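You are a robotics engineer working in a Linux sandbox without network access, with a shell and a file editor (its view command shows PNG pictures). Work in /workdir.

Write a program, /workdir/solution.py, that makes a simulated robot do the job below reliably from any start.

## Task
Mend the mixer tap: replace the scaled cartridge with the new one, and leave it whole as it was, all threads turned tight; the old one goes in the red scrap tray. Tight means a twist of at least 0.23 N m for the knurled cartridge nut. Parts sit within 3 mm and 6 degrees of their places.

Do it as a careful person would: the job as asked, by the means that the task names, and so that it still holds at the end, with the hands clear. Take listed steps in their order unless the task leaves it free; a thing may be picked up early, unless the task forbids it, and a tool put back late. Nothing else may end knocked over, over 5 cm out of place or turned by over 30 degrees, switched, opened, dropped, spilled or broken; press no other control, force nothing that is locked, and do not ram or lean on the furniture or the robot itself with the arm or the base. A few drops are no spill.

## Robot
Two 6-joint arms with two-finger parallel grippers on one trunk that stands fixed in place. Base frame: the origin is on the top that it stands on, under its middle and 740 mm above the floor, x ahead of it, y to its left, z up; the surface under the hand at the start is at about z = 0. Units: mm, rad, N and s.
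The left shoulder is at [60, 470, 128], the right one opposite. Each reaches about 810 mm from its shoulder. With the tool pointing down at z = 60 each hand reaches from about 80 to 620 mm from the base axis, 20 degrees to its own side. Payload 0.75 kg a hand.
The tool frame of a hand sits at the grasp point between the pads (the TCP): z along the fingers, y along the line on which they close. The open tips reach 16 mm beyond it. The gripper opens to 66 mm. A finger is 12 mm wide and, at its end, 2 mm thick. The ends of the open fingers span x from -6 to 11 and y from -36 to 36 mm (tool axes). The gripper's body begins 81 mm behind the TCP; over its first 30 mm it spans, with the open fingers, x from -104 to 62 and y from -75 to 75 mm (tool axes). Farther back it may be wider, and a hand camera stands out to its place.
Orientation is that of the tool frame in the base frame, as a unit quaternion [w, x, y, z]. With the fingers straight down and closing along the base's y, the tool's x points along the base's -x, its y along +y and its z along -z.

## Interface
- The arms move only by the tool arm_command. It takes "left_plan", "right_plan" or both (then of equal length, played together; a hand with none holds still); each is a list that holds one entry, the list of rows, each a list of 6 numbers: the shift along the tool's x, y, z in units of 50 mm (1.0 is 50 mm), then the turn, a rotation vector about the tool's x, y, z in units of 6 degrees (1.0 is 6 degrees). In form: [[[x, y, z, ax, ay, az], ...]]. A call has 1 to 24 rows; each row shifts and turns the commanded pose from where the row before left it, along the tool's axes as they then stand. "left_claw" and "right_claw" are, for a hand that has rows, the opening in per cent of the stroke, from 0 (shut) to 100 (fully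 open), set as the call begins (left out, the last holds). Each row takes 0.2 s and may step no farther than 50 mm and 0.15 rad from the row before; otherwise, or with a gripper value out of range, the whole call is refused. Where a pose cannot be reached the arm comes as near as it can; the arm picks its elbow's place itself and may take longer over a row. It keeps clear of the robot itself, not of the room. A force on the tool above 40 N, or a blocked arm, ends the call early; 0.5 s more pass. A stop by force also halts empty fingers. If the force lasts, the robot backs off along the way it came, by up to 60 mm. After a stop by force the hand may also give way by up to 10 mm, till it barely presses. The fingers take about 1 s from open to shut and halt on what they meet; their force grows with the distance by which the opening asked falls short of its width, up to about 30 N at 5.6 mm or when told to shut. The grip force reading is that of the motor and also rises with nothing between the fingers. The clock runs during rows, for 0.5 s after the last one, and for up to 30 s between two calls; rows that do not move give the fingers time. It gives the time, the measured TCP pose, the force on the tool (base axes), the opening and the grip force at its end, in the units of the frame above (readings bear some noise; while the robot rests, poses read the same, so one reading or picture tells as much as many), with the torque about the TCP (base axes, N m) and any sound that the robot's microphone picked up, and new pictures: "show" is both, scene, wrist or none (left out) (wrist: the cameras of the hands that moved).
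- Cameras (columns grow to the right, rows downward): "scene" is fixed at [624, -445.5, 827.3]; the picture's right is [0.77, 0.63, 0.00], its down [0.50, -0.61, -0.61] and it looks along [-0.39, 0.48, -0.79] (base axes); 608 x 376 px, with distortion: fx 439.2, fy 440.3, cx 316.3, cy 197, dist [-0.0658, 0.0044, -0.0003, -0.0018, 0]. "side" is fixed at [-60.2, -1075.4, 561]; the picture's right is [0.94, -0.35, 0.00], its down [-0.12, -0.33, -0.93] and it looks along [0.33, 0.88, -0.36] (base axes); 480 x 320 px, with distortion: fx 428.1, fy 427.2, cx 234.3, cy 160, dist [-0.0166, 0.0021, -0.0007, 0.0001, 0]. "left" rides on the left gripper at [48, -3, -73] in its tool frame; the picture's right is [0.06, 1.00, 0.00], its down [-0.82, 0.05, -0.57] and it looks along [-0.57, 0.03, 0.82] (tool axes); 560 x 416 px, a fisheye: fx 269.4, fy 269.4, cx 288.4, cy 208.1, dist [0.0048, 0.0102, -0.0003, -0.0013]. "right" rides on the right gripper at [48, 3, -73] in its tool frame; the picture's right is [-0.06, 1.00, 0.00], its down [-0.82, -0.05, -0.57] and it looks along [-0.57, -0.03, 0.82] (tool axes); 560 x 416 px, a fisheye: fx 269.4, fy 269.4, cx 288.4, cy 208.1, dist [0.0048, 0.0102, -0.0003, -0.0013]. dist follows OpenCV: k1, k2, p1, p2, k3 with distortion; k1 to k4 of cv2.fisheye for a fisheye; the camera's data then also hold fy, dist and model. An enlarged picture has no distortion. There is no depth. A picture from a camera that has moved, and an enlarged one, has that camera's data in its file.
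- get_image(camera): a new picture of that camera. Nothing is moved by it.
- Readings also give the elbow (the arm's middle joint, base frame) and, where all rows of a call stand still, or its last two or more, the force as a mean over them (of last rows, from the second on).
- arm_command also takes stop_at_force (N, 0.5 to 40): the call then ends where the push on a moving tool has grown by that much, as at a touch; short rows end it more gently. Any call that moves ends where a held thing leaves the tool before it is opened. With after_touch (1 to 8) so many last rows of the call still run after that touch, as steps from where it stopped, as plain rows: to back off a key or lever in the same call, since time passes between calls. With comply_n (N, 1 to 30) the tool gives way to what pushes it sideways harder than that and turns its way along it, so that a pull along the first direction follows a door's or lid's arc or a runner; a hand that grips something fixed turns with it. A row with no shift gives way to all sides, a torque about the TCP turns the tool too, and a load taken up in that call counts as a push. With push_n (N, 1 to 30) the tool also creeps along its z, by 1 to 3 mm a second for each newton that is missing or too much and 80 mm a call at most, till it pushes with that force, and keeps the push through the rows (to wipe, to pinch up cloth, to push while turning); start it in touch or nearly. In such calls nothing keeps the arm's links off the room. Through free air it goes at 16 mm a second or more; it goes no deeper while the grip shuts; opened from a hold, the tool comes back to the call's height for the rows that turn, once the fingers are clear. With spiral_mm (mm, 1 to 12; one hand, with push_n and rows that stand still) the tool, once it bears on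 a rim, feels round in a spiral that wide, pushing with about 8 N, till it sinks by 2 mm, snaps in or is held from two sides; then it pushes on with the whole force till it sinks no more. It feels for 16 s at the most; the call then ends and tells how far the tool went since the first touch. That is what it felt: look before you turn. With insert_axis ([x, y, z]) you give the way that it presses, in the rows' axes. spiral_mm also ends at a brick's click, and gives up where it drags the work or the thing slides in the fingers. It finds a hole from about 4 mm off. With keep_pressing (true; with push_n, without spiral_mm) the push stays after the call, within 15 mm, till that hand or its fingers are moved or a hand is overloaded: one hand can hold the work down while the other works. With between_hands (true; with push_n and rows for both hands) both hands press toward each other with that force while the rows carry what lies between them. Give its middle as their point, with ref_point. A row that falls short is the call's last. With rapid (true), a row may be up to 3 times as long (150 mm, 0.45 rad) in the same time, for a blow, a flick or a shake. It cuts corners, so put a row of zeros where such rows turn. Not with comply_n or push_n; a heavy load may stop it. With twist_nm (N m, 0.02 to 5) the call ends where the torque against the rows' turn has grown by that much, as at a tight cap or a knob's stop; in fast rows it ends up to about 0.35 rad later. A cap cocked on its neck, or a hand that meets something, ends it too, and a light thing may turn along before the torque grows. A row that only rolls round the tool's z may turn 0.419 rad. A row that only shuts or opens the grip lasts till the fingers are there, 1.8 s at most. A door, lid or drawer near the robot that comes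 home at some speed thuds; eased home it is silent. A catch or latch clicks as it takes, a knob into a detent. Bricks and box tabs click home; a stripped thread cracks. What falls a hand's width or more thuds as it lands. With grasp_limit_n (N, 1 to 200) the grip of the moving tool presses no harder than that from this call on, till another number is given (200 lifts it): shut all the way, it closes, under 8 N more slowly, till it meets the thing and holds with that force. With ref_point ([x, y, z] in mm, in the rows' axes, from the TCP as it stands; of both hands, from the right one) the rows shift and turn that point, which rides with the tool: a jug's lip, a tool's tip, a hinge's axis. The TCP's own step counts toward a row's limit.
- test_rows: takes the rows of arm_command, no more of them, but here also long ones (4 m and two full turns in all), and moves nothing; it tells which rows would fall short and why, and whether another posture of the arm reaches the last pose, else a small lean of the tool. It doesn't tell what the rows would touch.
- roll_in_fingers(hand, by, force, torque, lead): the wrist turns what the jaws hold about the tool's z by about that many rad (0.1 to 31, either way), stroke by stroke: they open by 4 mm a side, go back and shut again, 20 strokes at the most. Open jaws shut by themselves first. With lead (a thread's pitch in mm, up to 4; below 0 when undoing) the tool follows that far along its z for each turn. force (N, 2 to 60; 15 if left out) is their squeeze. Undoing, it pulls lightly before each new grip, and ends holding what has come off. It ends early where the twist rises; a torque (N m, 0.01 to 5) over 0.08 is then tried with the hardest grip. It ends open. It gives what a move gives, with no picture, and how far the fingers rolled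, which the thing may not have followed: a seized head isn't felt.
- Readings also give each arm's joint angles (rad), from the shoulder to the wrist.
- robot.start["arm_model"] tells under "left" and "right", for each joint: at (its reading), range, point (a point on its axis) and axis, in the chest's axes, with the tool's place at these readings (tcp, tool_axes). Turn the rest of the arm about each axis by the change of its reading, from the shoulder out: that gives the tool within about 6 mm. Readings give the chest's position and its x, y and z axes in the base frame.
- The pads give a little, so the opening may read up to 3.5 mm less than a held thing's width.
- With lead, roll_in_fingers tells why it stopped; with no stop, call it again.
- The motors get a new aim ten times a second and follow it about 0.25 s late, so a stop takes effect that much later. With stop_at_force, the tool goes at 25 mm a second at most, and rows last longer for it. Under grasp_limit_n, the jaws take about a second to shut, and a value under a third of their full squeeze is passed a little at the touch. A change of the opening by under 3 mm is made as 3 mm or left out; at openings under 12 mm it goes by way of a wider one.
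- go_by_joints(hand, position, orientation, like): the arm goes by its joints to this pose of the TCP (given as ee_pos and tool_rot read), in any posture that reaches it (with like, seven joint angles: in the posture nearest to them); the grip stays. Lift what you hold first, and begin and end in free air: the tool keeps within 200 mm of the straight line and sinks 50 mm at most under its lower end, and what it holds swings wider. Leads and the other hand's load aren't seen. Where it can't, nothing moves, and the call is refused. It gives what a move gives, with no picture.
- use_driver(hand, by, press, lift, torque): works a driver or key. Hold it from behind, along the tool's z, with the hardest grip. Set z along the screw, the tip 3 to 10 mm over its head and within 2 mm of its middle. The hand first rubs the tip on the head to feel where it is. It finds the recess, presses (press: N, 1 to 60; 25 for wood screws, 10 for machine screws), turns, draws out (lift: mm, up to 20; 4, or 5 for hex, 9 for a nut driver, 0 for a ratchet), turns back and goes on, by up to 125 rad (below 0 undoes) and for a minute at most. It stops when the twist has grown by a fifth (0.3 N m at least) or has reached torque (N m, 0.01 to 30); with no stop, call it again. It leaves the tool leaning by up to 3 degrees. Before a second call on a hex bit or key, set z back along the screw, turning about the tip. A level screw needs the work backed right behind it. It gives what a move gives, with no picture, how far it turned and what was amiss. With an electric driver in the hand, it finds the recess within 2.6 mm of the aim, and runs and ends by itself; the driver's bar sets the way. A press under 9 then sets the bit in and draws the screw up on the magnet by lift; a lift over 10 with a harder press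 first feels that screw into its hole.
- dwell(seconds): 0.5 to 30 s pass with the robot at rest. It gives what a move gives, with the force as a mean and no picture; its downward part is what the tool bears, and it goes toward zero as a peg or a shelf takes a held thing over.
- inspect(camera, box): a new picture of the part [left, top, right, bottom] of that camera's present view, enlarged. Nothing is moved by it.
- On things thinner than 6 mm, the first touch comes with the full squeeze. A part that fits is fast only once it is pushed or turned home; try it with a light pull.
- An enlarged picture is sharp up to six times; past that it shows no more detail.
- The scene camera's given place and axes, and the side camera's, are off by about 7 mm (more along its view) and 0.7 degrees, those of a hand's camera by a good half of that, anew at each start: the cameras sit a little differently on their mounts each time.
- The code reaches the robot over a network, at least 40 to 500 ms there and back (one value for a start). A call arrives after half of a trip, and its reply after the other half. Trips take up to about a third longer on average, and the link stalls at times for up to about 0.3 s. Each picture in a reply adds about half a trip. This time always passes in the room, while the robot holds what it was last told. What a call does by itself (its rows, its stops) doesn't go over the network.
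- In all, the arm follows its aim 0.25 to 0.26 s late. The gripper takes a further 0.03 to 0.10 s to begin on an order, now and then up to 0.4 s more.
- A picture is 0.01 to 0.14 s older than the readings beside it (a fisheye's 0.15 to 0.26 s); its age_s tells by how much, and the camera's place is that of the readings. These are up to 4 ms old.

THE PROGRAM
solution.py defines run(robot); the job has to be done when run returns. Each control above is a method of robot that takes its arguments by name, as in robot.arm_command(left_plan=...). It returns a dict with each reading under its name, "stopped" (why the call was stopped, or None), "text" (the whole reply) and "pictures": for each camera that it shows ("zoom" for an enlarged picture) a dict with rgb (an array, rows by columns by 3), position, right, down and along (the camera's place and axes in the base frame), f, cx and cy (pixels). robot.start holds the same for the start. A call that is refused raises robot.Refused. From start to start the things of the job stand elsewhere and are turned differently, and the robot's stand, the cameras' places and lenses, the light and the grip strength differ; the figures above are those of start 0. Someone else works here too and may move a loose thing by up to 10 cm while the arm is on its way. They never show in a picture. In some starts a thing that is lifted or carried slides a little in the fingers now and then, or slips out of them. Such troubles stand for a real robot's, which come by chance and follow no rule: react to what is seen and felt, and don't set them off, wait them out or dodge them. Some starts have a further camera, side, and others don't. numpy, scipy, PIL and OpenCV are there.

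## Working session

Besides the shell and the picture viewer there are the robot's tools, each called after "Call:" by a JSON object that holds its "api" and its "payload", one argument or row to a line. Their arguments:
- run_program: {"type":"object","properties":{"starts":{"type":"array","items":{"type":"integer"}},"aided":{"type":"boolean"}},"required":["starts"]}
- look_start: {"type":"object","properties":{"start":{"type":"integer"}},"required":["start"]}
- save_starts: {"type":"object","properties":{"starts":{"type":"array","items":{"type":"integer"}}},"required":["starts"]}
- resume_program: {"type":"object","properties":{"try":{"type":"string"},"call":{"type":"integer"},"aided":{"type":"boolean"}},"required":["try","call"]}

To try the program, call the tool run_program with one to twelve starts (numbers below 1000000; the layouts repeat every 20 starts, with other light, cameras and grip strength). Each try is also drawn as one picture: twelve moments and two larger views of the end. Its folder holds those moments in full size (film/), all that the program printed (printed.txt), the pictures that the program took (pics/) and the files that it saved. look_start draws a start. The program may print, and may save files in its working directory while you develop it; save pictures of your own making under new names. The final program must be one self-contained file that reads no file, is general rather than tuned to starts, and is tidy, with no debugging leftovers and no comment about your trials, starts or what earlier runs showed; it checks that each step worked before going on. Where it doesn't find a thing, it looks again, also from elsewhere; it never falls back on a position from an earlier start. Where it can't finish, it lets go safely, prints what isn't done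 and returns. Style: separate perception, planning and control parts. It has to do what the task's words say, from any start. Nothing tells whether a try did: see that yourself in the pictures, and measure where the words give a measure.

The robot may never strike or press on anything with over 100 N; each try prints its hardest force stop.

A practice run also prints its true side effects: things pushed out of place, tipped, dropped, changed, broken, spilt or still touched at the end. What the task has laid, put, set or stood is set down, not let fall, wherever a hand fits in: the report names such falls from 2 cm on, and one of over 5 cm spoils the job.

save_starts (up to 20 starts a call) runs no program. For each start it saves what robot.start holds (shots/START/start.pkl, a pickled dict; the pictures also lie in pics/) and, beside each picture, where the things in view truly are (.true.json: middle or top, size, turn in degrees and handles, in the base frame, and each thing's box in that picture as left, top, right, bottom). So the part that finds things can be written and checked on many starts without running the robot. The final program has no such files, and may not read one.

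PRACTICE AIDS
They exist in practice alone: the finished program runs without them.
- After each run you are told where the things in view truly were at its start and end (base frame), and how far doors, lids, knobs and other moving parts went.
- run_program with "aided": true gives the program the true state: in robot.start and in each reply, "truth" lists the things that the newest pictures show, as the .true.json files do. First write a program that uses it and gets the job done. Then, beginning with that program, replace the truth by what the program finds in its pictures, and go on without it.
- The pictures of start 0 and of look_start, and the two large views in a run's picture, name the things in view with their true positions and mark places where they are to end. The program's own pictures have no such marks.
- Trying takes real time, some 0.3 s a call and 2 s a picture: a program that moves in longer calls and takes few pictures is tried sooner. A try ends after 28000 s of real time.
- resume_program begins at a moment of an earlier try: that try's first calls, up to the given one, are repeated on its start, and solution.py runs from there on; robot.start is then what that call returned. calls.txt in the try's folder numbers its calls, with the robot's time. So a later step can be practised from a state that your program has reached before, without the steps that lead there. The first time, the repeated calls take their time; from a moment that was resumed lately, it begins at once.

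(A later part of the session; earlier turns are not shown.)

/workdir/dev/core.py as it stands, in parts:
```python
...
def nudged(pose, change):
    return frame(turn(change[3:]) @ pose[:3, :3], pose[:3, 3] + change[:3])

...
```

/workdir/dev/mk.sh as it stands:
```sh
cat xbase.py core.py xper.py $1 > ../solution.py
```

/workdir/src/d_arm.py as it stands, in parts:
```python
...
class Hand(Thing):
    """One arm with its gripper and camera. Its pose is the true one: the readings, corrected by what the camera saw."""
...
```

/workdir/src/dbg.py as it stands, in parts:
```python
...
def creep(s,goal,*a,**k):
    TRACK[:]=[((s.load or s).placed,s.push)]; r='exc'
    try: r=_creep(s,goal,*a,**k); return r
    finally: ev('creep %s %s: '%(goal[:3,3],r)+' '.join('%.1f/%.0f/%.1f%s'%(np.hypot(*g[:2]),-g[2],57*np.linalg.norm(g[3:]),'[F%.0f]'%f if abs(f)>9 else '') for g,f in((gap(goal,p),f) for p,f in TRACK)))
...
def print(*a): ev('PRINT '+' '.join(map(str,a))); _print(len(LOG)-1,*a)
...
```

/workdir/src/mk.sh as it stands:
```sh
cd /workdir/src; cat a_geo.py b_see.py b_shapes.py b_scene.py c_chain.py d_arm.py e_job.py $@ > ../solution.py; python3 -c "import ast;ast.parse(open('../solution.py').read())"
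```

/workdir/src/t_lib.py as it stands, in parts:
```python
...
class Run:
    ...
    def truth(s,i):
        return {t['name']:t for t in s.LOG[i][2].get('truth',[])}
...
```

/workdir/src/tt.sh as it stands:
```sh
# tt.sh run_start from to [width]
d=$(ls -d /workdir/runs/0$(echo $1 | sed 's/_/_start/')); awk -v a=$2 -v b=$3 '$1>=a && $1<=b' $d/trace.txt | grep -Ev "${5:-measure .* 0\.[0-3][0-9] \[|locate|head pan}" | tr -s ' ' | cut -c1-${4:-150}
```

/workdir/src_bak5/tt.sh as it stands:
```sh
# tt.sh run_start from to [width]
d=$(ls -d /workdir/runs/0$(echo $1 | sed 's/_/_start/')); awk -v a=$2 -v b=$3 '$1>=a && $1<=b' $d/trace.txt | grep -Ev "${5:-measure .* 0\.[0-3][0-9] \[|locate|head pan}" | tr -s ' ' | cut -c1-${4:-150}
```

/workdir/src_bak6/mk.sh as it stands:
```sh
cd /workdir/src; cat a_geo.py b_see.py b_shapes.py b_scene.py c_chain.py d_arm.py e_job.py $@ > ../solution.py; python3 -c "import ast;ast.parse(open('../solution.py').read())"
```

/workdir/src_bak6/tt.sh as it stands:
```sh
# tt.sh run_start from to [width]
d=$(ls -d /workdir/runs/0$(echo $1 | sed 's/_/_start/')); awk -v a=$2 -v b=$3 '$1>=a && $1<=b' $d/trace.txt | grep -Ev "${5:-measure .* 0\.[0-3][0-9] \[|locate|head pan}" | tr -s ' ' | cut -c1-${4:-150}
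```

```bash
cd /workdir/src; cat > x10.py <<'E'

# practice harness: spoils the first tightening stroke by lifting the nut off its thread
_bear=Hand.bear; ONCE=[1]
def bear(s,force):
    if force==-2 and ONCE[0]:
        ONCE[0]=0; print('INJECT lift'); s.creep(nudged(s.pose,np.array([1.5,0,3.5,0,0,0])),4); return _bear(s,1)
    return _bear(s,force)
Hand.bear=bear
E
sh mk.sh dbg.py x10.py
```

```text
(no output)
```

Call:
{"api": "run_program", "payload": {
  "starts": [122,128,115,121],
  "aided": true
}}

```text
start 122: the program ran to its end; ended at 1024 s after 631 calls; force stops 0; side effects: none; picture: runs/053_start122/film.png
truly, at the start (base frame, mm): new cartridge middle [357.0, 95.0, 38.0], turned -152.0 degrees; cartridge cover middle [370.0, -20.0, 124.0], turned -90.0 degrees; mixer lever middle [341.0, -20.0, 156.0], turned -90.0 degrees; mixer scrap top [305.0, -225.0, 13.0], turned -90.0 degrees; basin mixer tap middle [342.0, -20.0, 63.0], turned -90.0 degrees; red scrap tray middle [305.0, -225.0, 20.0], turned -90.0 degrees; grey work board middle [360.0, -20.0, 11.0], turned -90.0 degrees; tap leaflet middle [612.0, -2.0, 133.0], turned -90.0 degrees
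truly, at the end (base frame, mm): new cartridge middle [372.0, -21.0, 130.0], turned 177.0 degrees; cartridge cover middle [372.0, -20.0, 124.0], turned -95.0 degrees; knurled cartridge nut middle [372.0, -20.0, 121.0], turned 162.0 degrees; mixer lever middle [344.0, -18.0, 156.0], turned -94.0 degrees; scaled cartridge middle [303.0, -226.0, 42.0], turned -120.0 degrees; mixer scrap top [305.0, -225.0, 13.0], turned -90.0 degrees; red scrap tray middle [305.0, -225.0, 20.0], turned -90.0 degrees
340 INJECT lift
351 Trouble: the nut is not where its thread would have it
628 The tap is mended.
calls 632 pics 107 clock 1024.1 real 2156 cpu 53

start 128: the program ran to its end; ended at 1895 s after 988 calls; force stops 1, the hardest at 40 N; side effects: none; picture: runs/053_start128/film.png
truly, at the start (base frame, mm): new cartridge middle [403.0, 228.0, 38.0], turned 4.0 degrees; cartridge cover middle [370.0, 30.0, 124.0], turned -90.0 degrees; mixer lever middle [341.0, 30.0, 156.0], turned -90.0 degrees; mixer scrap top [305.0, -175.0, 13.0], turned -90.0 degrees; basin mixer tap middle [342.0, 30.0, 63.0], turned -90.0 degrees; red scrap tray middle [305.0, -175.0, 20.0], turned -90.0 degrees; grey work board middle [360.0, 30.0, 11.0], turned -90.0 degrees; tap leaflet middle [646.0, 16.0, 133.0], turned -89.0 degrees
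truly, at the end (base frame, mm): new cartridge middle [378.0, 35.0, 130.0], turned -13.0 degrees; cartridge cover middle [378.0, 35.0, 124.0], turned -88.0 degrees; knurled cartridge nut middle [377.0, 35.0, 121.0], turned 91.0 degrees; mixer lever middle [307.0, 212.0, 20.0], turned -134.0 degrees; scaled cartridge middle [304.0, -175.0, 42.0], turned -120.0 degrees; mixer scrap top [305.0, -175.0, 13.0], turned -90.0 degrees; red scrap tray middle [305.0, -175.0, 20.0], turned -90.0 degrees; basin mixer tap middle [349.0, 34.0, 63.0], turned -88.0 degrees
319 INJECT lift
332 Trouble: the nut is not where its thread would have it
626 Trouble: the lever does not sit in its place
699 Trouble: the lever does not go into its place
770 Trouble: the lever has shifted in the fingers
847 Trouble: the lever does not go into its place
909 Trouble: the lever has shifted in the fingers
973 Trouble: the lever has shifted in the fingers
973 Giving up: too many tries. Not done: putting the lever on, pressing the lever home
calls 989 pics 162 clock 1895.0 real 4049 cpu 99

start 115: the program ran to its end; ended at 1054 s after 685 calls; force stops 2, the hardest at 40 N; side effects: none; picture: runs/053_start115/film.png
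truly, at the start (base frame, mm): new cartridge middle [415.0, -1.0, 38.0], turned 121.0 degrees; cartridge cover middle [320.0, 30.0, 124.0], turned -90.0 degrees; mixer lever middle [291.0, 30.0, 156.0], turned -90.0 degrees; mixer scrap top [255.0, -175.0, 13.0], turned -90.0 degrees; basin mixer tap middle [292.0, 30.0, 63.0], turned -90.0 degrees; red scrap tray middle [255.0, -175.0, 20.0], turned -90.0 degrees; grey work board middle [310.0, 30.0, 11.0], turned -90.0 degrees; tap leaflet middle [585.0, 49.0, 133.0], turned -92.0 degrees
truly, at the end (base frame, mm): new cartridge middle [325.0, 23.0, 130.0], turned 91.0 degrees; cartridge cover middle [325.0, 23.0, 124.0], turned -91.0 degrees; mixer lever middle [297.0, 24.0, 156.0], turned -93.0 degrees; scaled cartridge middle [254.0, -176.0, 42.0], turned -119.0 degrees; mixer scrap top [255.0, -175.0, 13.0], turned -90.0 degrees; red scrap tray middle [255.0, -175.0, 20.0], turned -90.0 degrees
41 Trouble: the lever does not come free
244 Trouble: the fingers did not close squarely on the old cartridge
391 INJECT lift
401 Trouble: the nut is not where its thread would have it
682 The tap is mended.
calls 686 pics 121 clock 1053.6 real 2296 cpu 63

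start 121: the program ran to its end; ended at 984 s after 598 calls; force stops 0; side effects: none; picture: runs/053_start121/film.png
truly, at the start (base frame, mm): new cartridge middle [359.0, 194.0, 38.0], turned -32.0 degrees; cartridge cover middle [320.0, 30.0, 124.0], turned -90.0 degrees; mixer lever middle [291.0, 30.0, 156.0], turned -90.0 degrees; mixer scrap top [255.0, -175.0, 13.0], turned -90.0 degrees; basin mixer tap middle [292.0, 30.0, 63.0], turned -90.0 degrees; red scrap tray middle [255.0, -175.0, 20.0], turned -90.0 degrees; grey work board middle [310.0, 30.0, 11.0], turned -90.0 degrees; tap leaflet middle [579.0, -10.0, 133.0], turned -90.0 degrees
truly, at the end (base frame, mm): new cartridge middle [320.0, 31.0, 130.0], turned 89.0 degrees; cartridge cover middle [320.0, 31.0, 124.0], turned -89.0 degrees; mixer lever middle [291.0, 31.0, 156.0], turned -90.0 degrees; scaled cartridge middle [255.0, -175.0, 42.0], turned -120.0 degrees; mixer scrap top [255.0, -174.0, 13.0], turned -90.0 degrees; red scrap tray middle [255.0, -174.0, 20.0], turned -90.0 degrees
317 INJECT lift
328 Trouble: the nut is not where its thread would have it
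595 The tap is mended.
calls 599 pics 107 clock 984.0 real 2097 cpu 50
```

```bash
cd /workdir/src; for d in ../runs/053*; do echo $d $(grep -E -B1 -A2 " tug\(" $d/trace.txt | tr -s ' ' | tr '\n' ' ' | cut -c1-330); done;  sh tt.sh 53_128 585 700 190 "locate|head pan"
```

```text
../runs/053_start115 33 !! stopped in row 7 (left hand): the force on the tool passed its limit at 40 N (the readings are from after the stop); the commanded pose is now the measured one 33 tug(50) [ 6.6 -8. 174.5] 34 bear(0) [ 6.9 -8.3 174.3] F-2 40 creep [ 5.4 -7.9 148.7] False: 0.0/2/0.0 0.1/2/0.0 0.1/2/0.2[F10] 0.3/2/0.4[F10] 0.2/2/0.5[F12] 0.3/
../runs/053_start121 21 !! heard: pop 21 tug(50) [ 2.8 -2.4 193.6] 22 bear(0) [ 2.1 -2.4 193.3] F-6 24 creep [ 0.1 -0.2 184.9] True: 2.9/-14/3.1 2.0/-6/0.3 0.4/1/0.3[F-9]
../runs/053_start122 22 !! heard: pop 22 tug(50) [ 1. 2.7 183.6] 23 bear(0) [ 0.8 2.9 183.7] F-1 26 creep [ -0.2 5.7 183.5] True: 4.9/-23/2.4 2.1/-19/0.5 0.7/-5/0.9 0.2/-1/1.2
../runs/053_start128 22 !! heard: pop | stopped in row 7 (left hand): the force on the tool passed its limit at 40 N (the readings are from after the stop); the commanded pose is now the measured one 22 tug(50) [ 4.3 -3.1 183. ] 23 bear(0) [ 4.4 -3.1 183. ] F-4 25 creep [ 0.2 -0.5 184.8] True: 6.5/-21/2.6 1.5/-14/0.8 0.8/-1/1.4
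587 creep [ 2.2 -0.5 145.5] False: 0.4/15/1.8 0.3/14/1.8 0.7/13/1.7[F13]
588 !! the left tool went since the first touch: [4.8, -3.4, -5.4]
588 press(6) {'spiral_mm': 3} [ 7.6 -3. 152.8] y-0 t3.1
593 creep [ 2.2 -0.5 169. ] True: 5.9/-16/3.3 5.8/-16/0.7[F11] 2.5/-15/0.3 5.7/-13/1.0 6.2/-13/1.1 3.8/2/1.4
596 measure lever 0.30 [ -2.3 -1.9 171.7] y-1 t0.9 d[0. 0. 0. 0. 0. 0.] inhand [2.3 0.2 8. ]
599 measure lever 0.24 [ 2.6 -5.1 174. ] y-2 t29.5 d[0. 0. 0. 0. 0. 0.] inhand [2.8 0.2 7.8]
599 measure lever 0.28 [ 1.4 -4.4 173.2] y-2 t22.4 d[0. 0. 0. 0. 0. 0.] inhand [2.7 0.2 7.8]
599 measure lever 0.28 [ 0.1 -3.7 172.7] y-2 t15.2 d[0. 0. 0. 0. 0. 0.] inhand [2.5 0.2 7.9]
599 measure lever 0.23 [ -1.1 -2.9 172.3] y-1 t8.1 d[0. 0. 0. 0. 0. 0.] inhand [2.4 0.2 8. ]
599 measure lever 0.24 [ -2.5 -2.1 172.1] y-1 t0.9 d[0. 0. 0. 0. 0. 0.] inhand [2.3 0.2 8. ]
599 measure lever 0.24 [ -3.8 -1.3 172.1] y-1 t6.3 d[0. 0. 0. 0. 0. 0.] inhand [2.2 0.2 8.1]
599 measure lever 0.30 [ -5.1 -0.5 172.3] y-1 t13.4 d[0. 0. 0. 0. 0. 0.] inhand [2.1 0.2 8.2]
599 measure lever 0.36 [ -6.4 0.2 172.7] y-1 t20.6 d[0. 0. 0. 0. 0. 0.] inhand [2. 0.2 8.4]
599 measure lever 0.65 [ -6.9 0.8 175.4] y-1 t29.3 d[-1.2 0. -2.2 -1. 1.5 0. ] inhand [0.5 0. 6.5]
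607 creep [ 1.3 -1.5 162. ] True: 8.6/13/29.1 33.2/15/8.7 3.3/12/1.5 0.8/9/0.6 1.6/7/0.3 0.6/5/0.5 0.7/4/0.7 0.5/0/1.3
618 creep [ 1.3 -1.5 145.5] False: 0.5/17/1.3 0.3/13/1.7 0.4/13/1.8 2.2/13/1.4[F10] 2.3/13/1.1[F10] 2.2/13/1.1[F11] 1.2/12/1.1[F12] 1.1/8/0.7 1.0/6/0.4[F9] 1.1/3/0.2 1.1/3/0.5[F13]
619 !! the left tool went since the first touch: [0.0, 0.2, -1.4] | stopped in row 8 (left hand): it sank and bears again, or is held from two sides; the commanded pose is now the measured o
619 press(6) {'spiral_mm': 3} [ 0.6 -2.1 146.4] y-1 t0.2
620 set_fingers(64) -> 63.9 at [ -2.6 -0.2 165.3]
623 creep [ -2.6 -0.2 183.3] True: 0.0/-18/0.0 1.3/-15/1.0 1.2/-7/0.2 0.8/0/0.3
624 creep [ -2.7 -0.9 205.3] True: 0.0/-22/0.0 0.9/1/0.4
626 measure lever 0.76 [ 1.4 -1.8 146.4] y-7 t0.2 d[ 0.8 0.3 -0. 0.3 -0.3 -6.2]
626 PRINT Trouble: the lever does not sit in its place
626 recover()
627 set_fingers(66) -> 63.9 at [ -2.3 -1.2 208.1]
627 stand_up(lever)
627 move(lever)
627 pick(lever)
627 approach(left hand,lever,w39 z[ 0.2 -0.1 -1. ])
629 travel(left hand,[ 2. -2.3 209.3],64) miss [ 0.1 0.5 -0.1 0.1 -0.1 -0. ] q [ 0.98 0.5 0.94 -0.07 1.48 0.32]
632 measure lever 0.77 [ 1.2 -2.1 146.3] y-8 t0.2 d[-0. 0.1 -0.1 -0. -0.1 -0.6]
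634 creep [ 1.8 -2.5 187.3] True: 1.1/22/0.3 1.5/7/0.5 0.5/-4/0.9
636 measure lever 0.86 [ 1.4 -2.2 146.2] y-7 t0.3 d[ 0.2 -0.1 -0.1 -0. -0.1 0.6]
642 creep [ 2. -2.6 169.2] True: 0.7/13/1.3 0.6/11/1.2 0.5/4/1.3 1.0/-2/1.4 1.1/-2/1.5 1.5/-2/1.6 2.0/-3/0.8
643 set_fingers(0) -> 39.0 at [ 2.6 -3.5 166. ]
644 bear(6) [ 2.8 -3.7 171.2] F-8
648 creep [ 1.4 -2.2 186.2] True: 0.4/-35/0.3 0.7/-23/1.6 2.5/-15/1.1 0.8/-3/2.1 0.5/1/2.3
649 travel(left hand,[ 2.5 -2.9 204.7]) miss [-1.1 0.2 -2.6 0.3 0.3 0.3] q [ 0.98 0.52 0.91 -0.09 1.51 0.43]
652 measure lever 0.75 [ 2.7 -1.8 187.6] y-3 t0.8 d[-0.1 -0.2 0.1 0.4 -0.4 1.7] inhand [3.1 0.2 5.8]
652 insert(left hand,[ 0. 0. 145.])
656 creep [ 1.5 -1.5 169. ] True: 1.2/19/2.3[F-10] 0.1/11/0.6 0.5/4/1.4 0.8/2/1.4 0.8/-2/2.3
658 measure lever 0.86 [ 1.7 -1.3 166.4] y-1 t2.6 d[ 0. 0. -0. -0.1 0.1 0.3] inhand [3.1 0.2 5.8]
662 creep [ 1.5 -1.5 162. ] True: 0.2/4/2.6 1.9/-1/0.5 0.8/-0/0.3 1.0/-0/0.3 0.9/0/0.3
672 creep [ 1.5 -1.5 145.5] False: 0.9/17/0.3 1.6/14/0.8 0.4/12/0.7 0.4/12/0.7 0.8/12/0.9 0.9/12/1.3 0.8/12/1.8 0.7/12/1.8 0.6/11/2.0[F13] 0.6/11/2.2[F13]
673 !! the left tool went since the first touch: [0.9, -0.6, 0.0]
673 press(6) {'spiral_mm': 3} [ -0.5 -1.5 157.7] y-2 t2.4
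678 creep [ 1.5 -1.5 169. ] True: 2.1/-11/2.6 1.8/-11/0.6 1.6/-11/1.2 2.7/-9/1.8 0.5/-2/1.1 0.5/-1/1.2
681 measure lever 0.77 [ 1.4 -2.1 169.5] y-1 t1.0 d[-0. -0. -0.1 0.1 -0.2 -0. ] inhand [3.2 0.1 5.7]
688 creep [ 1.5 -2.2 162. ] True: 0.2/7/1.1 0.5/7/1.1 0.5/6/1.3 1.4/5/1.0 1.7/1/2.1 0.8/-0/2.2 2.8/0/1.4 2.6/-1/2.8
698 creep [ 1.5 -2.2 145.5] False: 2.6/16/2.8 0.8/14/2.1 2.3/13/0.4 0.8/12/0.7 0.7/12/1.0 0.6/12/1.3 0.2/13/1.3[F10] 0.3/13/1.4[F12] 0.2/13/1.8[F12] 0.3/13/2.1[F14]
699 !! the left tool went since the first touch: [0.7, -0.7, -0.2]
699 press(6) {'spiral_mm': 3} [ 1.6 1.1 158.3] y-1 t1.5
699 PRINT Trouble: the lever does not go into its place
699 recover()
```

```bash
cd /workdir/src; sh tt.sh 53_128 556 587 190 "head pan"; sh tt.sh 53_128 700 990 150 "locate|head pan|measure .* 0\.[0-3][0-9] \[|creep .*True|approach|travel|stand_up|move\(|pick\(" ; python3 - <<'E'
from t_lib import *
R=Run('53_128')
print([i for i,l in enumerate(R.LOG) if l[0]=='inspect' and i>520])
for i,l in enumerate(R.LOG):
    if l[0] in('get_image',) and i>430:
        T=R.truth(i); print(i,[(k[:9],np.round(v.get('centre',v.get('middle',[0]))).tolist(),v.get('yaw',v.get('turn'))) for k,v in T.items() if k in('new cartridge','mixer lever','basin mixer tap')])
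E
```

```text
558 locate W b 1.00/115 t 0.00/0 d[-0.2 1. -0. -0.4 0.2 -0.1] tap [ 1.8 -1.2] -1.4
558 measure lever 0.85 [-41. 259.9 8.7] y-1 t0.2 d[-0.2 0.2 0. 0. 0. -0.2]
560 creep [-40.4 259.6 49.7] True: 1.7/39/0.6 0.8/19/0.9 1.4/1/0.4
562 locate z b 0.89/8 t 0.00/0 d[ 0.1 0. 0.3 0. -0.1 -0. ] tap [ 1.8 -1.2] -1.4
562 measure lever 0.85 [-41.2 260.2 8.7] y-1 t0.2 d[-0.1 0.3 0. -0. -0. 0.1]
568 creep [-40.5 259.8 31.7] True: 0.8/18/0.6 0.4/13/0.2 1.0/7/0.2 1.1/0/0.4 1.2/-1/0.6 1.6/-1/0.3 1.1/-1/0.3
569 set_fingers(0) -> 39.0 at [-40.9 260. 30.7]
571 creep [-41.2 260.2 63.7] True: 0.0/-55/0.0 3.9/-27/0.2[F-9] 2.1/0/0.4[F-10]
573 travel(left hand,[ 2.2 -1.4 207. ]) miss [-0.3 0.5 0.2 -0.5 0.2 0.6] q [ 0.99 0.53 0.89 -0.1 1.52 0.42]
576 locate W b 1.00/116 t 0.76/165 d[ 0.7 1. -1.6 -0. -0.2 -0.2] tap [ 2.2 -0.5] -1.4
576 measure lever 0.75 [ 3.3 -0.6 183.6] y-2 t0.4 d[-0.1 0.1 -0.1 0.2 -0.1 -0.1] inhand [2.3 0.2 8. ]
576 insert(left hand,[ 0. 0. 145.])
579 creep [ 2.2 -0.5 169. ] True: 1.2/15/0.9 1.2/10/0.8 1.9/3/1.0 0.2/-2/1.3
581 locate z b 1.00/15 t 0.88/88 d[-0.4 -0. 1.1 -0.1 0.2 -0.1] tap [ 2.2 -0.5] -1.4
581 measure lever 0.82 [ 1.5 -0.7 168.3] y-1 t1.4 d[-0. -0. 0. 0. -0. -0.4] inhand [2.3 0.2 8. ]
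584 creep [ 2.2 -0.5 162. ] True: 0.7/6/1.6 0.9/5/1.6 0.7/-1/1.8 0.4/-1/1.8
587 creep [ 2.2 -0.5 145.5] False: 0.4/15/1.8 0.3/14/1.8 0.7/13/1.7[F13]
711 set_fingers(64) -> 64.1 at [ 61.8 159.4 28.6]
717 seek(left hand,lever)
720 measure lever 0.90 [ 60.8 163.6 9. ] y-0 t0.0 d[-1.2 -0.4 0. 0. 0. -0.2]
720 measure lever 0.90 [ 60.8 163.5 9. ] y-0 t0.0 d[-1. 0.4 0. 0. 0. 5.5]
720 measure lever 0.90 [ 60.8 163.5 9. ] y-0 t0.0 d[-1. -1.3 0. 0. 0. -5.9]
720 measure lever 0.59 [ 62.3 163. 31. ] y0 t180.0 d[ 0.3 -1. 0. 0. 0. 0.6]
720 measure lever 0.67 [ 60.7 163.8 31. ] y4 t180.0 d[-0.7 -0.4 0. 0. -0. 12.5]
720 measure lever 0.41 [ 61.9 161.1 31. ] y0 t180.0 d[0. 0. 0. 0. 0. 0.]
720 recognise(camera,lever) [ 39. 174. 25.] True
724 measure lever 0.86 [ 60.7 163.7 9. ] y-1 t0.0 d[-0.1 0.1 0. 0. 0. -0.7]
728 measure lever 0.87 [ 60.1 163.8 9. ] y-1 t0.0 d[-0.6 0.1 0. 0. 0. 0.3]
733 set_fingers(0) -> 39.0 at [ 60.7 163.6 30.1]
741 measure lever 0.75 [ 3.4 -0.4 182.8] y-1 t0.5 d[-0.1 0.2 0.3 0.2 -0.1 -0.3] inhand [2.4 0.2 7.6]
741 insert(left hand,[ 0. 0. 145.])
745 measure lever 0.79 [ 0.8 -3.5 170.5] y-1 t2.4 d[ 0. -0. -0. -0.1 0. -0.4] inhand [2.4 0.2 7.6]
758 creep [ 1.9 -0.5 145.5] False: 0.5/17/0.1 0.8/15/0.2 0.7/13/0.3 0.3/12/0.6 0.1/11/0.9 0.7/10/1.2 1.3/10/1.6 1.2/10/1.6 1.2/10/2.0 1.2/10/2.1[F9] 1
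759 !! the left tool went since the first touch: [-2.7, 0.9, -6.2] | stopped in row 8 (left hand): it sank and bears again, or is held from two sides;
759 press(6) {'spiral_mm': 3} [ -3.4 2.8 150. ] y-2 t2.0
770 measure lever 0.50 [ 8.2 -2.4 172.7] y-1 t28.5 d[0. 0. 0. 0. 0. 0.] inhand [3.1 0.2 7.4]
770 PRINT Trouble: the lever has shifted in the fingers
770 recover()
782 creep [ 60. 160. 8.5] False: 3.7/13/1.0 1.7/9/0.8 0.8/4/0.6 0.8/2/0.7 0.8/2/0.7[F13] 0.8/2/0.8[F14]
783 set_fingers(64) -> 64.1 at [ 54.1 154.9 28.9]
790 seek(left hand,lever)
793 measure lever 0.92 [ 59.2 164.3 9. ] y105 t0.0 d[ 0.5 -0.2 0. 0. 0. -4. ]
793 measure lever 0.92 [ 59.2 164.3 9. ] y105 t0.0 d[-0.2 -1. 0. 0. 0. 1.7]
793 measure lever 0.92 [ 59.2 164.3 9. ] y105 t0.0 d[-1.1 -1.5 0. 0. 0. 7.4]
793 measure lever 0.45 [ 65.8 110.3 29. ] y-81 t90.0 d[0. 0. 0. 0. 0. 0.]
793 measure lever 0.40 [ 70.9 167.8 29. ] y101 t90.0 d[0. 0. 0. 0. 0. 0.]
793 measure lever 0.42 [ 41.3 160.9 29. ] y110 t90.0 d[0. 0. 0. 0. 0. 0.]
793 measure lever 0.56 [ 58.9 164.5 31. ] y63 t180.0 d[-1.7 2. 0. -0. 0. 0.6]
793 measure lever 0.62 [ 62. 164.4 31. ] y0 t180.0 d[ 0.5 -0.8 0. 0. 0. 0.9]
793 measure lever 0.57 [ 58.9 164.5 31. ] y180 t180.0 d[-1. 1.1 0. 0. 0. -5.1]
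793 recognise(camera,lever) [ 78. 105. 25.] True
798 measure lever 0.84 [ 58. 163.4 9. ] y106 t0.0 d[-1.1 -0.9 0. 0. 0. 0.9]
802 measure lever 0.84 [ 57.9 163.5 9. ] y106 t0.0 d[-0.2 0.1 0. 0. 0. 0.1]
806 set_fingers(0) -> 38.1 at [ 57.8 164.4 31.2]
813 measure lever 0.81 [ 6.6 0.7 183.8] y-2 t0.9 d[-0.5 0.1 0.4 -0. -0.3 0.3] inhand [2.7 0.1 8.6]
813 insert(left hand,[ 0. 0. 145.])
817 measure lever 0.83 [ 2.9 1.2 169.7] y-2 t1.0 d[ 0.1 0. -0.2 -0.1 0.2 -0.3] inhand [2.7 0.1 8.4]
825 creep [ 3.1 0.9 145.5] False: 0.5/18/1.1 0.6/14/1.0 1.1/12/1.3[F11] 1.0/12/1.1[F14]
826 !! the left tool went since the first touch: [1.0, 0.2, -0.2]
826 press(6) {'spiral_mm': 3} [ 4.8 1. 157.5] y-4 t1.1
832 measure lever 0.78 [ -0.5 -0.4 168. ] y-3 t2.3 d[ 0.2 0. -0.1 0. 1.3 0.3] inhand [2.7 0.1 8.4]
846 creep [ 5.5 2.8 145.5] False: 0.2/16/0.2 0.0/14/0.2 0.2/12/0.2 0.1/12/0.3 0.3/11/0.8 0.4/11/0.8 0.4/11/1.0[F10] 0.5/11/1.4[F12] 0.3/11/2.0[F12] 0.
847 !! the left tool went since the first touch: [-0.7, 2.4, -1.2] | stopped in row 8 (left hand): it sank and bears again, or is held from two sides;
847 press(6) {'spiral_mm': 3} [ 5.4 3.4 156.7] y1 t2.6
847 PRINT Trouble: the lever does not go into its place
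847 recover()
858 set_fingers(64) -> 64.1 at [-39.8 180. 30.8]
863 seek(left hand,lever)
866 measure lever 0.91 [-38.1 180.2 9. ] y1 t0.0 d[ 0.9 -0.8 0. 0. 0. 0.7]
866 measure lever 0.91 [-38.1 180.2 9. ] y1 t0.0 d[1. 0.1 0. 0. 0. 6.4]
866 measure lever 0.91 [-38.1 180.2 9. ] y1 t0.0 d[ 1. 0.3 0. 0. 0. -5. ]
866 measure lever 0.59 [-36.8 178.2 31. ] y0 t180.0 d[ 2.2 -0.8 0. 0. 0. -0.2]
866 measure lever 0.60 [-38.2 180.5 31. ] y0 t180.0 d[ 5. -3.4 0. 0. -0. -3.3]
866 measure lever 0.59 [-36.7 178. 31. ] y90 t180.0 d[ 0.5 -0.1 0. 0. 0. 5.5]
866 recognise(camera,lever) [-48. 195. 25.] True
870 measure lever 0.84 [-38.9 180.5 9. ] y2 t0.0 d[-0.7 0.3 0. 0. 0. 0.9]
874 measure lever 0.88 [-39.4 180.9 9. ] y1 t0.0 d[-0.5 0.4 0. 0. 0. -0.8]
880 set_fingers(0) -> 39.0 at [-39. 180.4 30.2]
888 measure lever 0.70 [ 10.5 3.3 184.9] y0 t0.6 d[ 0.1 0.1 0.2 0.2 -0.4 0.1] inhand [2.7 0.2 7.5]
888 insert(left hand,[ 0. 0. 145.])
893 measure lever 0.84 [ 6.8 2.1 167.3] y1 t1.3 d[ 0.1 -0. -0.1 -0. 0. -0.4] inhand [2.7 0.2 7.4]
899 creep [ 7.1 2.8 145.5] False: 0.3/16/1.6 0.7/14/1.9 0.7/12/1.8 0.7/12/1.7[F14]
900 !! the left tool went since the first touch: [5.9, -2.9, -7.0] | stopped in row 8 (left hand): it sank and bears again, or is held from two sides;
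900 press(6) {'spiral_mm': 3} [ 13.6 0.1 150.6] y1 t1.7
909 PRINT Trouble: the lever has shifted in the fingers
909 recover()
918 creep [-40. 180. 8.5] False: 0.6/15/0.3 1.2/8/0.7 1.0/6/0.2[F14]
919 set_fingers(64) -> 64.0 at [-39. 178.9 35.4]
924 seek(left hand,lever)
927 measure lever 0.91 [-42.8 188.6 9. ] y-42 t0.0 d[-1. -1.7 0. 0. 0. -2. ]
927 measure lever 0.91 [-42.9 188.6 9. ] y-42 t0.0 d[0.9 0.4 0. 0. 0. 3.7]
927 measure lever 0.91 [-42.9 188.6 9. ] y-42 t0.0 d[1.1 0.3 0. 0. 0. 9.4]
927 measure lever 0.50 [-73.1 207. 29. ] y-51 t90.0 d[-3.9 4. 0. -0. -0. 2. ]
927 measure lever 0.49 [-66.5 202.4 29. ] y-47 t90.0 d[0. 0. 0. 0. 0. 0.]
927 measure lever 0.49 [-75.9 236.5 29. ] y130 t90.0 d[0. 0. 0. 0. 0. 0.]
927 measure lever 0.46 [-88.4 220.9 29. ] y144 t90.0 d[0. 0. 0. 0. 0. 0.]
927 measure lever 0.46 [-89.4 222.1 29. ] y150 t90.0 d[0. 0. 0. 0. 0. 0.]
927 measure lever 0.62 [-61.8 224.5 29. ] y-33 t90.0 d[-4.7 4.3 0. -0. -0. 0.1]
927 measure lever 0.57 [-40.7 188.8 31. ] y180 t180.0 d[-0.9 0.5 0. 0. 0. -1.2]
927 measure lever 0.55 [-42. 186.5 31. ] y0 t180.0 d[ 1.8 -1.6 0. 0. 0. 2.2]
927 measure lever 0.73 [-43.1 188.7 31. ] y90 t180.0 d[-3.1 0.4 0. -0. 0. 8.7]
927 recognise(camera,lever) [-48. 207. 25.] True
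931 measure lever 0.82 [-42.9 189.1 9. ] y-43 t0.0 d[-0.1 0.5 0. 0. 0. -1.1]
935 measure lever 0.75 [-43.2 189.4 9. ] y-43 t0.0 d[-0.3 0.4 0. 0. 0. 0.2]
939 set_fingers(0) -> 39.0 at [-43.3 189.5 30.8]
946 measure lever 0.77 [ 6.7 1.7 185.8] y1 t0.9 d[ 0. 0.1 0.3 -0. -0.5 -0.1] inhand [2. 0.1 8.4]
946 insert(left hand,[ 0. 0. 145.])
951 measure lever 0.88 [ 5.7 1.7 169.4] y1 t1.9 d[ 0. 0. -0.1 -0.1 -0. -0. ] inhand [2. 0.1 8.3]
961 creep [ 6.8 3.2 145.5] False: 0.3/15/1.0 1.5/13/0.5 0.4/12/0.8 0.5/12/0.9 0.6/12/1.2 0.6/12/1.5 0.5/12/1.7[F12] 0.5/12/1.9[F13]
962 !! the left tool went since the first touch: [3.7, -4.8, -5.3]
962 press(6) {'spiral_mm': 3} [ 11.4 -0.4 153.4] y0 t2.2
973 measure lever 0.46 [ 6. 2.1 169.1] y1 t7.5 d[0. 0. 0. 0. 0. 0.] inhand [2. 0.1 8.4]
973 PRINT Trouble: the lever has shifted in the fingers
973 PRINT Giving up: too many tries. Not done: putting the lever on, pressing the lever home
973 recover()
982 set_fingers(64) -> 64.1 at [-41.1 159.8 31.6]
[522, 528, 553, 558, 562, 576, 581, 596, 599, 626, 632, 636, 652, 658, 681, 720, 724, 728, 741, 745, 767, 770, 793, 798, 802, 813, 817, 832, 866, 870, 874, 888, 893, 906, 909, 927, 931, 935, 946, 951, 970, 973]
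432 [('new cartr', [372.0, 30.0, 130.0], -16.0), ('mixer lev', [300.0, 290.0, 20.0], -90.0), ('basin mix', [343.0, 30.0, 63.0], -91.0)]
448 [('new cartr', [372.0, 30.0, 130.0], -16.0), ('mixer lev', [300.0, 290.0, 20.0], -90.0), ('basin mix', [343.0, 30.0, 63.0], -91.0)]
458 [('new cartr', [372.0, 30.0, 130.0], -16.0), ('mixer lev', [300.0, 290.0, 20.0], -90.0), ('basin mix', [343.0, 31.0, 63.0], -91.0)]
471 [('new cartr', [372.0, 30.0, 130.0], -16.0), ('mixer lev', [299.0, 290.0, 20.0], -90.0), ('basin mix', [343.0, 31.0, 63.0], -91.0)]
483 [('new cartr', [372.0, 30.0, 130.0], -16.0), ('mixer lev', [299.0, 290.0, 20.0], -90.0), ('basin mix', [343.0, 31.0, 63.0], -91.0)]
505 [('new cartr', [372.0, 30.0, 130.0], -16.0), ('mixer lev', [300.0, 290.0, 20.0], -90.0), ('basin mix', [343.0, 31.0, 63.0], -91.0)]
521 [('new cartr', [372.0, 30.0, 130.0], -16.0), ('mixer lev', [300.0, 290.0, 20.0], -90.0), ('basin mix', [343.0, 31.0, 63.0], -91.0)]
557 [('new cartr', [372.0, 30.0, 130.0], -16.0), ('mixer lev', [300.0, 290.0, 20.0], -90.0), ('basin mix', [343.0, 31.0, 63.0], -91.0)]
575 [('new cartr', [372.0, 30.0, 130.0], -16.0), ('mixer lev', [343.0, 30.0, 196.0], -92.0), ('basin mix', [343.0, 31.0, 63.0], -91.0)]
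595 [('new cartr', [372.0, 30.0, 130.0], -16.0), ('mixer lev', [342.0, 32.0, 198.0], -100.0), ('basin mix', [343.0, 31.0, 63.0], -91.0)]
598 [('new cartr', [372.0, 30.0, 130.0], -16.0), ('mixer lev', [342.0, 32.0, 198.0], -100.0), ('basin mix', [343.0, 31.0, 63.0], -91.0)]
631 [('new cartr', [372.0, 31.0, 130.0], -16.0), ('mixer lev', [343.0, 35.0, 157.0], -97.0), ('basin mix', [343.0, 31.0, 63.0], -91.0)]
651 [('new cartr', [372.0, 31.0, 130.0], -16.0), ('mixer lev', [343.0, 33.0, 199.0], -93.0), ('basin mix', [343.0, 31.0, 63.0], -91.0)]
680 [('new cartr', [372.0, 31.0, 130.0], -16.0), ('mixer lev', [342.0, 32.0, 181.0], -91.0), ('basin mix', [343.0, 31.0, 63.0], -91.0)]
719 [('new cartr', [372.0, 31.0, 130.0], -16.0), ('mixer lev', [401.0, 194.0, 20.0], -90.0), ('basin mix', [343.0, 31.0, 63.0], -91.0)]
723 [('new cartr', [372.0, 31.0, 130.0], -16.0), ('mixer lev', [401.0, 194.0, 20.0], -90.0), ('basin mix', [343.0, 31.0, 63.0], -91.0)]
740 [('new cartr', [372.0, 31.0, 130.0], -16.0), ('mixer lev', [342.0, 29.0, 197.0], -90.0), ('basin mix', [343.0, 31.0, 63.0], -91.0)]
766 [('new cartr', [373.0, 32.0, 130.0], -17.0), ('mixer lev', [345.0, 38.0, 167.0], -107.0), ('basin mix', [344.0, 33.0, 63.0], -92.0)]
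769 [('new cartr', [373.0, 32.0, 130.0], -17.0), ('mixer lev', [346.0, 37.0, 168.0], -107.0), ('basin mix', [344.0, 33.0, 63.0], -92.0)]
792 [('new cartr', [373.0, 31.0, 130.0], -17.0), ('mixer lev', [436.0, 166.0, 20.0], 16.0), ('basin mix', [344.0, 33.0, 63.0], -92.0)]
797 [('new cartr', [373.0, 31.0, 130.0], -17.0), ('mixer lev', [436.0, 166.0, 20.0], 16.0), ('basin mix', [344.0, 33.0, 63.0], -92.0)]
812 [('new cartr', [373.0, 31.0, 130.0], -17.0), ('mixer lev', [346.0, 32.0, 195.0], -92.0), ('basin mix', [344.0, 33.0, 63.0], -92.0)]
831 [('new cartr', [377.0, 34.0, 130.0], -14.0), ('mixer lev', [342.0, 31.0, 181.0], -92.0), ('basin mix', [348.0, 34.0, 63.0], -89.0)]
865 [('new cartr', [377.0, 34.0, 130.0], -14.0), ('mixer lev', [303.0, 210.0, 20.0], -89.0), ('basin mix', [348.0, 34.0, 63.0], -89.0)]
869 [('new cartr', [377.0, 34.0, 130.0], -14.0), ('mixer lev', [303.0, 210.0, 20.0], -89.0), ('basin mix', [348.0, 34.0, 63.0], -89.0)]
887 [('new cartr', [377.0, 34.0, 130.0], -14.0), ('mixer lev', [351.0, 33.0, 198.0], -90.0), ('basin mix', [348.0, 34.0, 63.0], -89.0)]
905 [('new cartr', [377.0, 34.0, 130.0], -13.0), ('mixer lev', [347.0, 40.0, 198.0], -104.0), ('basin mix', [348.0, 33.0, 63.0], -89.0)]
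908 [('new cartr', [377.0, 34.0, 130.0], -13.0), ('mixer lev', [347.0, 40.0, 198.0], -104.0), ('basin mix', [348.0, 33.0, 63.0], -89.0)]
926 [('new cartr', [377.0, 34.0, 130.0], -13.0), ('mixer lev', [306.0, 238.0, 20.0], -132.0), ('basin mix', [348.0, 33.0, 63.0], -89.0)]
930 [('new cartr', [377.0, 34.0, 130.0], -13.0), ('mixer lev', [306.0, 238.0, 20.0], -132.0), ('basin mix', [348.0, 33.0, 63.0], -89.0)]
945 [('new cartr', [377.0, 34.0, 130.0], -13.0), ('mixer lev', [348.0, 32.0, 196.0], -89.0), ('basin mix', [348.0, 33.0, 63.0], -89.0)]
969 [('new cartr', [378.0, 35.0, 130.0], -13.0), ('mixer lev', [350.0, 41.0, 186.0], -103.0), ('basin mix', [349.0, 34.0, 63.0], -88.0)]
972 [('new cartr', [378.0, 35.0, 130.0], -13.0), ('mixer lev', [350.0, 40.0, 186.0], -103.0), ('basin mix', [349.0, 34.0, 63.0], -88.0)]
```

```bash
cd /workdir/src; python3 - <<'E'
from t_lib import *
for n in ('53_128','53_122','53_121','53_115'):
    R=Run(n); out=[]; last=None
    for i,l in enumerate(R.LOG):
        T=R.truth(i)
        if 'new cartridge' in T:
            v=T['new cartridge']; y=v.get('yaw',v.get('turn')); s=(round(v['centre'][2]),round(y))
            if s!=last: out.append('%d:z%d y%d'%(i,*s)); last=s
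    print(n,' | '.join(out))
E
sh tt.sh 53_128 225 432 140 "locate|head pan|measure .* 0\.[0-3][0-9] \[|creep .*True|approach|travel|stand_up|move\(|pick\(|grip_nut|set_fingers\([1-9]"
```

```text
53_128 0:z38 y4 | 232:z65 y4 | 233:z91 y4 | 234:z96 y4 | 235:z174 y0 | 236:z170 y-1 | 237:z171 y-1 | 240:z166 y-1 | 241:z159 y-1 | 242:z157 y-1 | 245:z154 y-2 | 246:z150 y-2 | 247:z148 y-2 | 248:z144 y-1 | 249:z141 y-1 | 250:z138 y-1 | 251:z136 y-1 | 252:z134 y-1 | 253:z132 y-1 | 254:z130 y-2 | 325:z130 y0 | 326:z131 y-5 | 327:z131 y-16 | 328:z130 y-16 | 590:z131 y-16 | 591:z133 y-16 | 593:z130 y-16 | 762:z130 y-17 | 827:z131 y-14 | 828:z130 y-14 | 899:z130 y-13 | 901:z131 y-13 | 902:z133 y-13 | 903:z130 y-13 | 964:z131 y-13 | 965:z130 y-13
53_122 0:z38 y-152 | 124:z38 y-151 | 250:z38 y-153 | 251:z65 y-153 | 252:z91 y-153 | 253:z176 y-174 | 254:z172 y178 | 258:z165 y177 | 259:z158 y177 | 260:z157 y177 | 263:z154 y177 | 264:z152 y177 | 265:z149 y177 | 266:z142 y178 | 267:z140 y178 | 268:z139 y178 | 269:z136 y178 | 270:z135 y178 | 271:z132 y178 | 272:z130 y178 | 273:z130 y177
53_121 0:z38 y-32 | 232:z38 y-31 | 233:z66 y-31 | 234:z94 y-31 | 235:z173 y27 | 236:z170 y89 | 240:z165 y89 | 241:z157 y90 | 244:z150 y90 | 245:z150 y89 | 246:z149 y89 | 248:z147 y90 | 249:z144 y90 | 250:z142 y90 | 251:z140 y90 | 252:z137 y90 | 253:z134 y90 | 254:z131 y90 | 255:z130 y90 | 324:z130 y91 | 348:z130 y90 | 465:z130 y89
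53_115 0:z38 y121 | 302:z71 y121 | 303:z94 y121 | 304:z173 y88 | 306:z174 y88 | 308:z166 y87 | 309:z156 y87 | 312:z155 y87 | 313:z150 y87 | 317:z149 y87 | 318:z148 y87 | 319:z144 y87 | 320:z139 y87 | 321:z138 y87 | 322:z136 y87 | 323:z134 y87 | 324:z132 y87 | 325:z130 y87 | 396:z130 y83 | 397:z130 y85 | 550:z130 y91
227 measure new cartridge 0.92 [ 32.8 198.1 9. ] y4 t0.0 d[-0.7 0.1 0. 0. 0. 0.4]
231 set_fingers(0) -> 6.8 at [ 33.2 197.4 68.7]
239 measure new cartridge 0.74 [ 3.7 -1.6 141. ] y-2 t0.2 d[-0.1 0.1 1. 0.1 -0.1 0. ] inhand [ 3. 0.1 10.3]
239 insert(left hand,[ 0. 0. 101.])
244 measure new cartridge 0.67 [ 0.5 -0.1 126.7] y-2 t2.1 d[-0. 0. -0.1 0.1 0. 0. ] inhand [ 3. 0.3 10.2]
260 measure new cartridge 0.83 [ 2.4 -0.7 100.7] y-1 t0.5 d[ 0.5 -0.7 -0.8 -0.7 0.3 0.4]
265 measure nut 0.78 [ 59.9 278.9 9.3] y30 t0.1 d[ 0. 0.3 0. -0. -0. -0. ]
269 measure nut 0.89 [ 59.6 278.8 9.3] y30 t0.1 d[-0.4 -0.1 0. -0. 0. 0. ]
274 set_fingers(0) -> 40.0 at [ 61. 278.2 33.3]
282 measure nut 0.87 [ 3.2 0.3 169.8] y-1 t1.0 d[ 0.3 0. 0.3 0. -0.2 -0. ] inhand [3.8 0. 8.3]
282 insert(left hand,[ 0. 0. 108.])
289 measure nut 0.91 [ 1.1 0.1 130.6] y-1 t0.9 d[ 0.2 0. -0.2 0.1 0.4 -0. ] inhand [3.9 0.1 8.1]
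305 measure nut 0.88 [ 1.1 -0.2 112.5] y-2 t0.2 d[ 0.3 0.1 -1.4 0.5 0.1 0. ]
305 tighten()
309 measure nut 0.94 [ 1.8 -0.7 112.8] y-1 t0.0 d[-0.1 -0. -0.2 0. 0. 0. ]
311 roll(2.73,0.4) q6 2.695 Tz 0.02 at [ 1.5 -1.7 157.4]
314 measure nut 0.78 [ 0.5 -0.1 112.7] y-1 t0.0 d[-0.5 0.1 -0.3 0. 0. 0. ]
319 set_fingers(0) -> 39.5 at [ 0.6 2.2 135.5]
319 PRINT INJECT lift
325 bear(1) [ 5.9 3.1 144.3] F-1
327 roll(-5.4,0.12) q6 -2.701 Tz 0.00 at [ 4. 1.3 150.9]
327 roll(0,0.03) q6 -2.701 Tz 0.00 at [ 4. 1.3 150.9]
329 roll(5.4,0.4) q6 2.690 Tz 0.05 at [ 5.8 2.9 153.5]
332 PRINT Trouble: the nut is not where its thread would have it
332 recover()
335 tighten()
335 seek_on_tap(left hand,nut)
340 measure nut 0.48 [ 1.9 -0.7 114. ] y-1 t16.2 d[0. 0. 0. 0. 0. 0.]
340 measure nut 0.56 [ -2.3 0.1 102.8] y-2 t12.3 d[ -4.2 0.8 -11.2 -0.3 -3.6 0. ]
340 measure nut 0.45 [ 1.9 -0.7 114. ] y-1 t16.2 d[0. 0. 0. 0. 0. 0.]
340 measure nut 0.56 [ 5. 1.7 102.3] y-1 t10.5 d[ 3.1 2.5 -11.7 0.3 1. 0. ]
340 measure nut 0.45 [ 1.9 -0.7 114. ] y-1 t0.0 d[0. 0. 0. 0. 0. 0.]
340 measure nut 0.89 [ 1.5 -0.8 114.6] y-1 t11.2 d[-0.3 -0.1 0.6 1.6 -0.4 -0. ]
340 measure nut 0.88 [ 1.4 -0.7 114.8] y-2 t11.3 d[-0.4 0. 0.8 -9.8 -0.2 0. ]
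344 measure nut 0.89 [ 1.6 -1. 114.6] y-1 t11.1 d[-0. -0. -0. -0. -0. 0.]
350 measure nut 0.94 [ 1.5 -1. 114.7] y-1 t11.3 d[-0.1 -0. 0.1 0. 0.1 -0. ]
354 set_fingers(0) -> 39.5 at [ 5.3 -1.6 136.7]
368 measure nut 0.81 [ 60.7 161.9 66. ] y-0 t0.9 d[ 0.9 0.1 -0. -0.3 -0.1 0. ] inhand [2.7 0.1 6.6]
380 measure nut 0.87 [ 59.7 160.6 8.6] y-0 t0.3 d[-0.2 -0.1 0. 0. 0. -0. ]
384 measure nut 0.80 [ 59.7 160.2 8.6] y-0 t0.3 d[ 0. -0.3 0. 0. -0. -0. ]
389 measure nut 0.89 [ 59.6 160.7 8.6] y-0 t0.3 d[-0.1 0.5 0. 0. 0. -0. ]
393 set_fingers(0) -> 39.4 at [ 59.4 161.7 31.2]
400 measure nut 0.86 [ -0.5 -2.6 170.8] y-31 t0.6 d[ 0.1 -0. 0.2 0.4 -0.2 -0. ] inhand [1.1 0.1 7.2]
400 insert(left hand,[ 0. 0. 108.])
408 measure nut 0.85 [ 1.9 1. 129. ] y-31 t2.1 d[ 0.1 0. -0.1 0.1 0.4 -0. ] inhand [1.1 0.1 7.1]
424 measure nut 0.93 [ 1. -0. 112.8] y-31 t0.1 d[ 0. 0.1 -1.2 0.3 0.5 0. ]
428 measure nut 0.92 [ 2. -0.5 112.7] y-1 t0.0 d[ 0. 0.1 -0.3 0. 0. 0. ]
430 roll(2.73,0.4) q6 2.697 Tz 0.00 at [ 2.8 -2.6 160.2]
```

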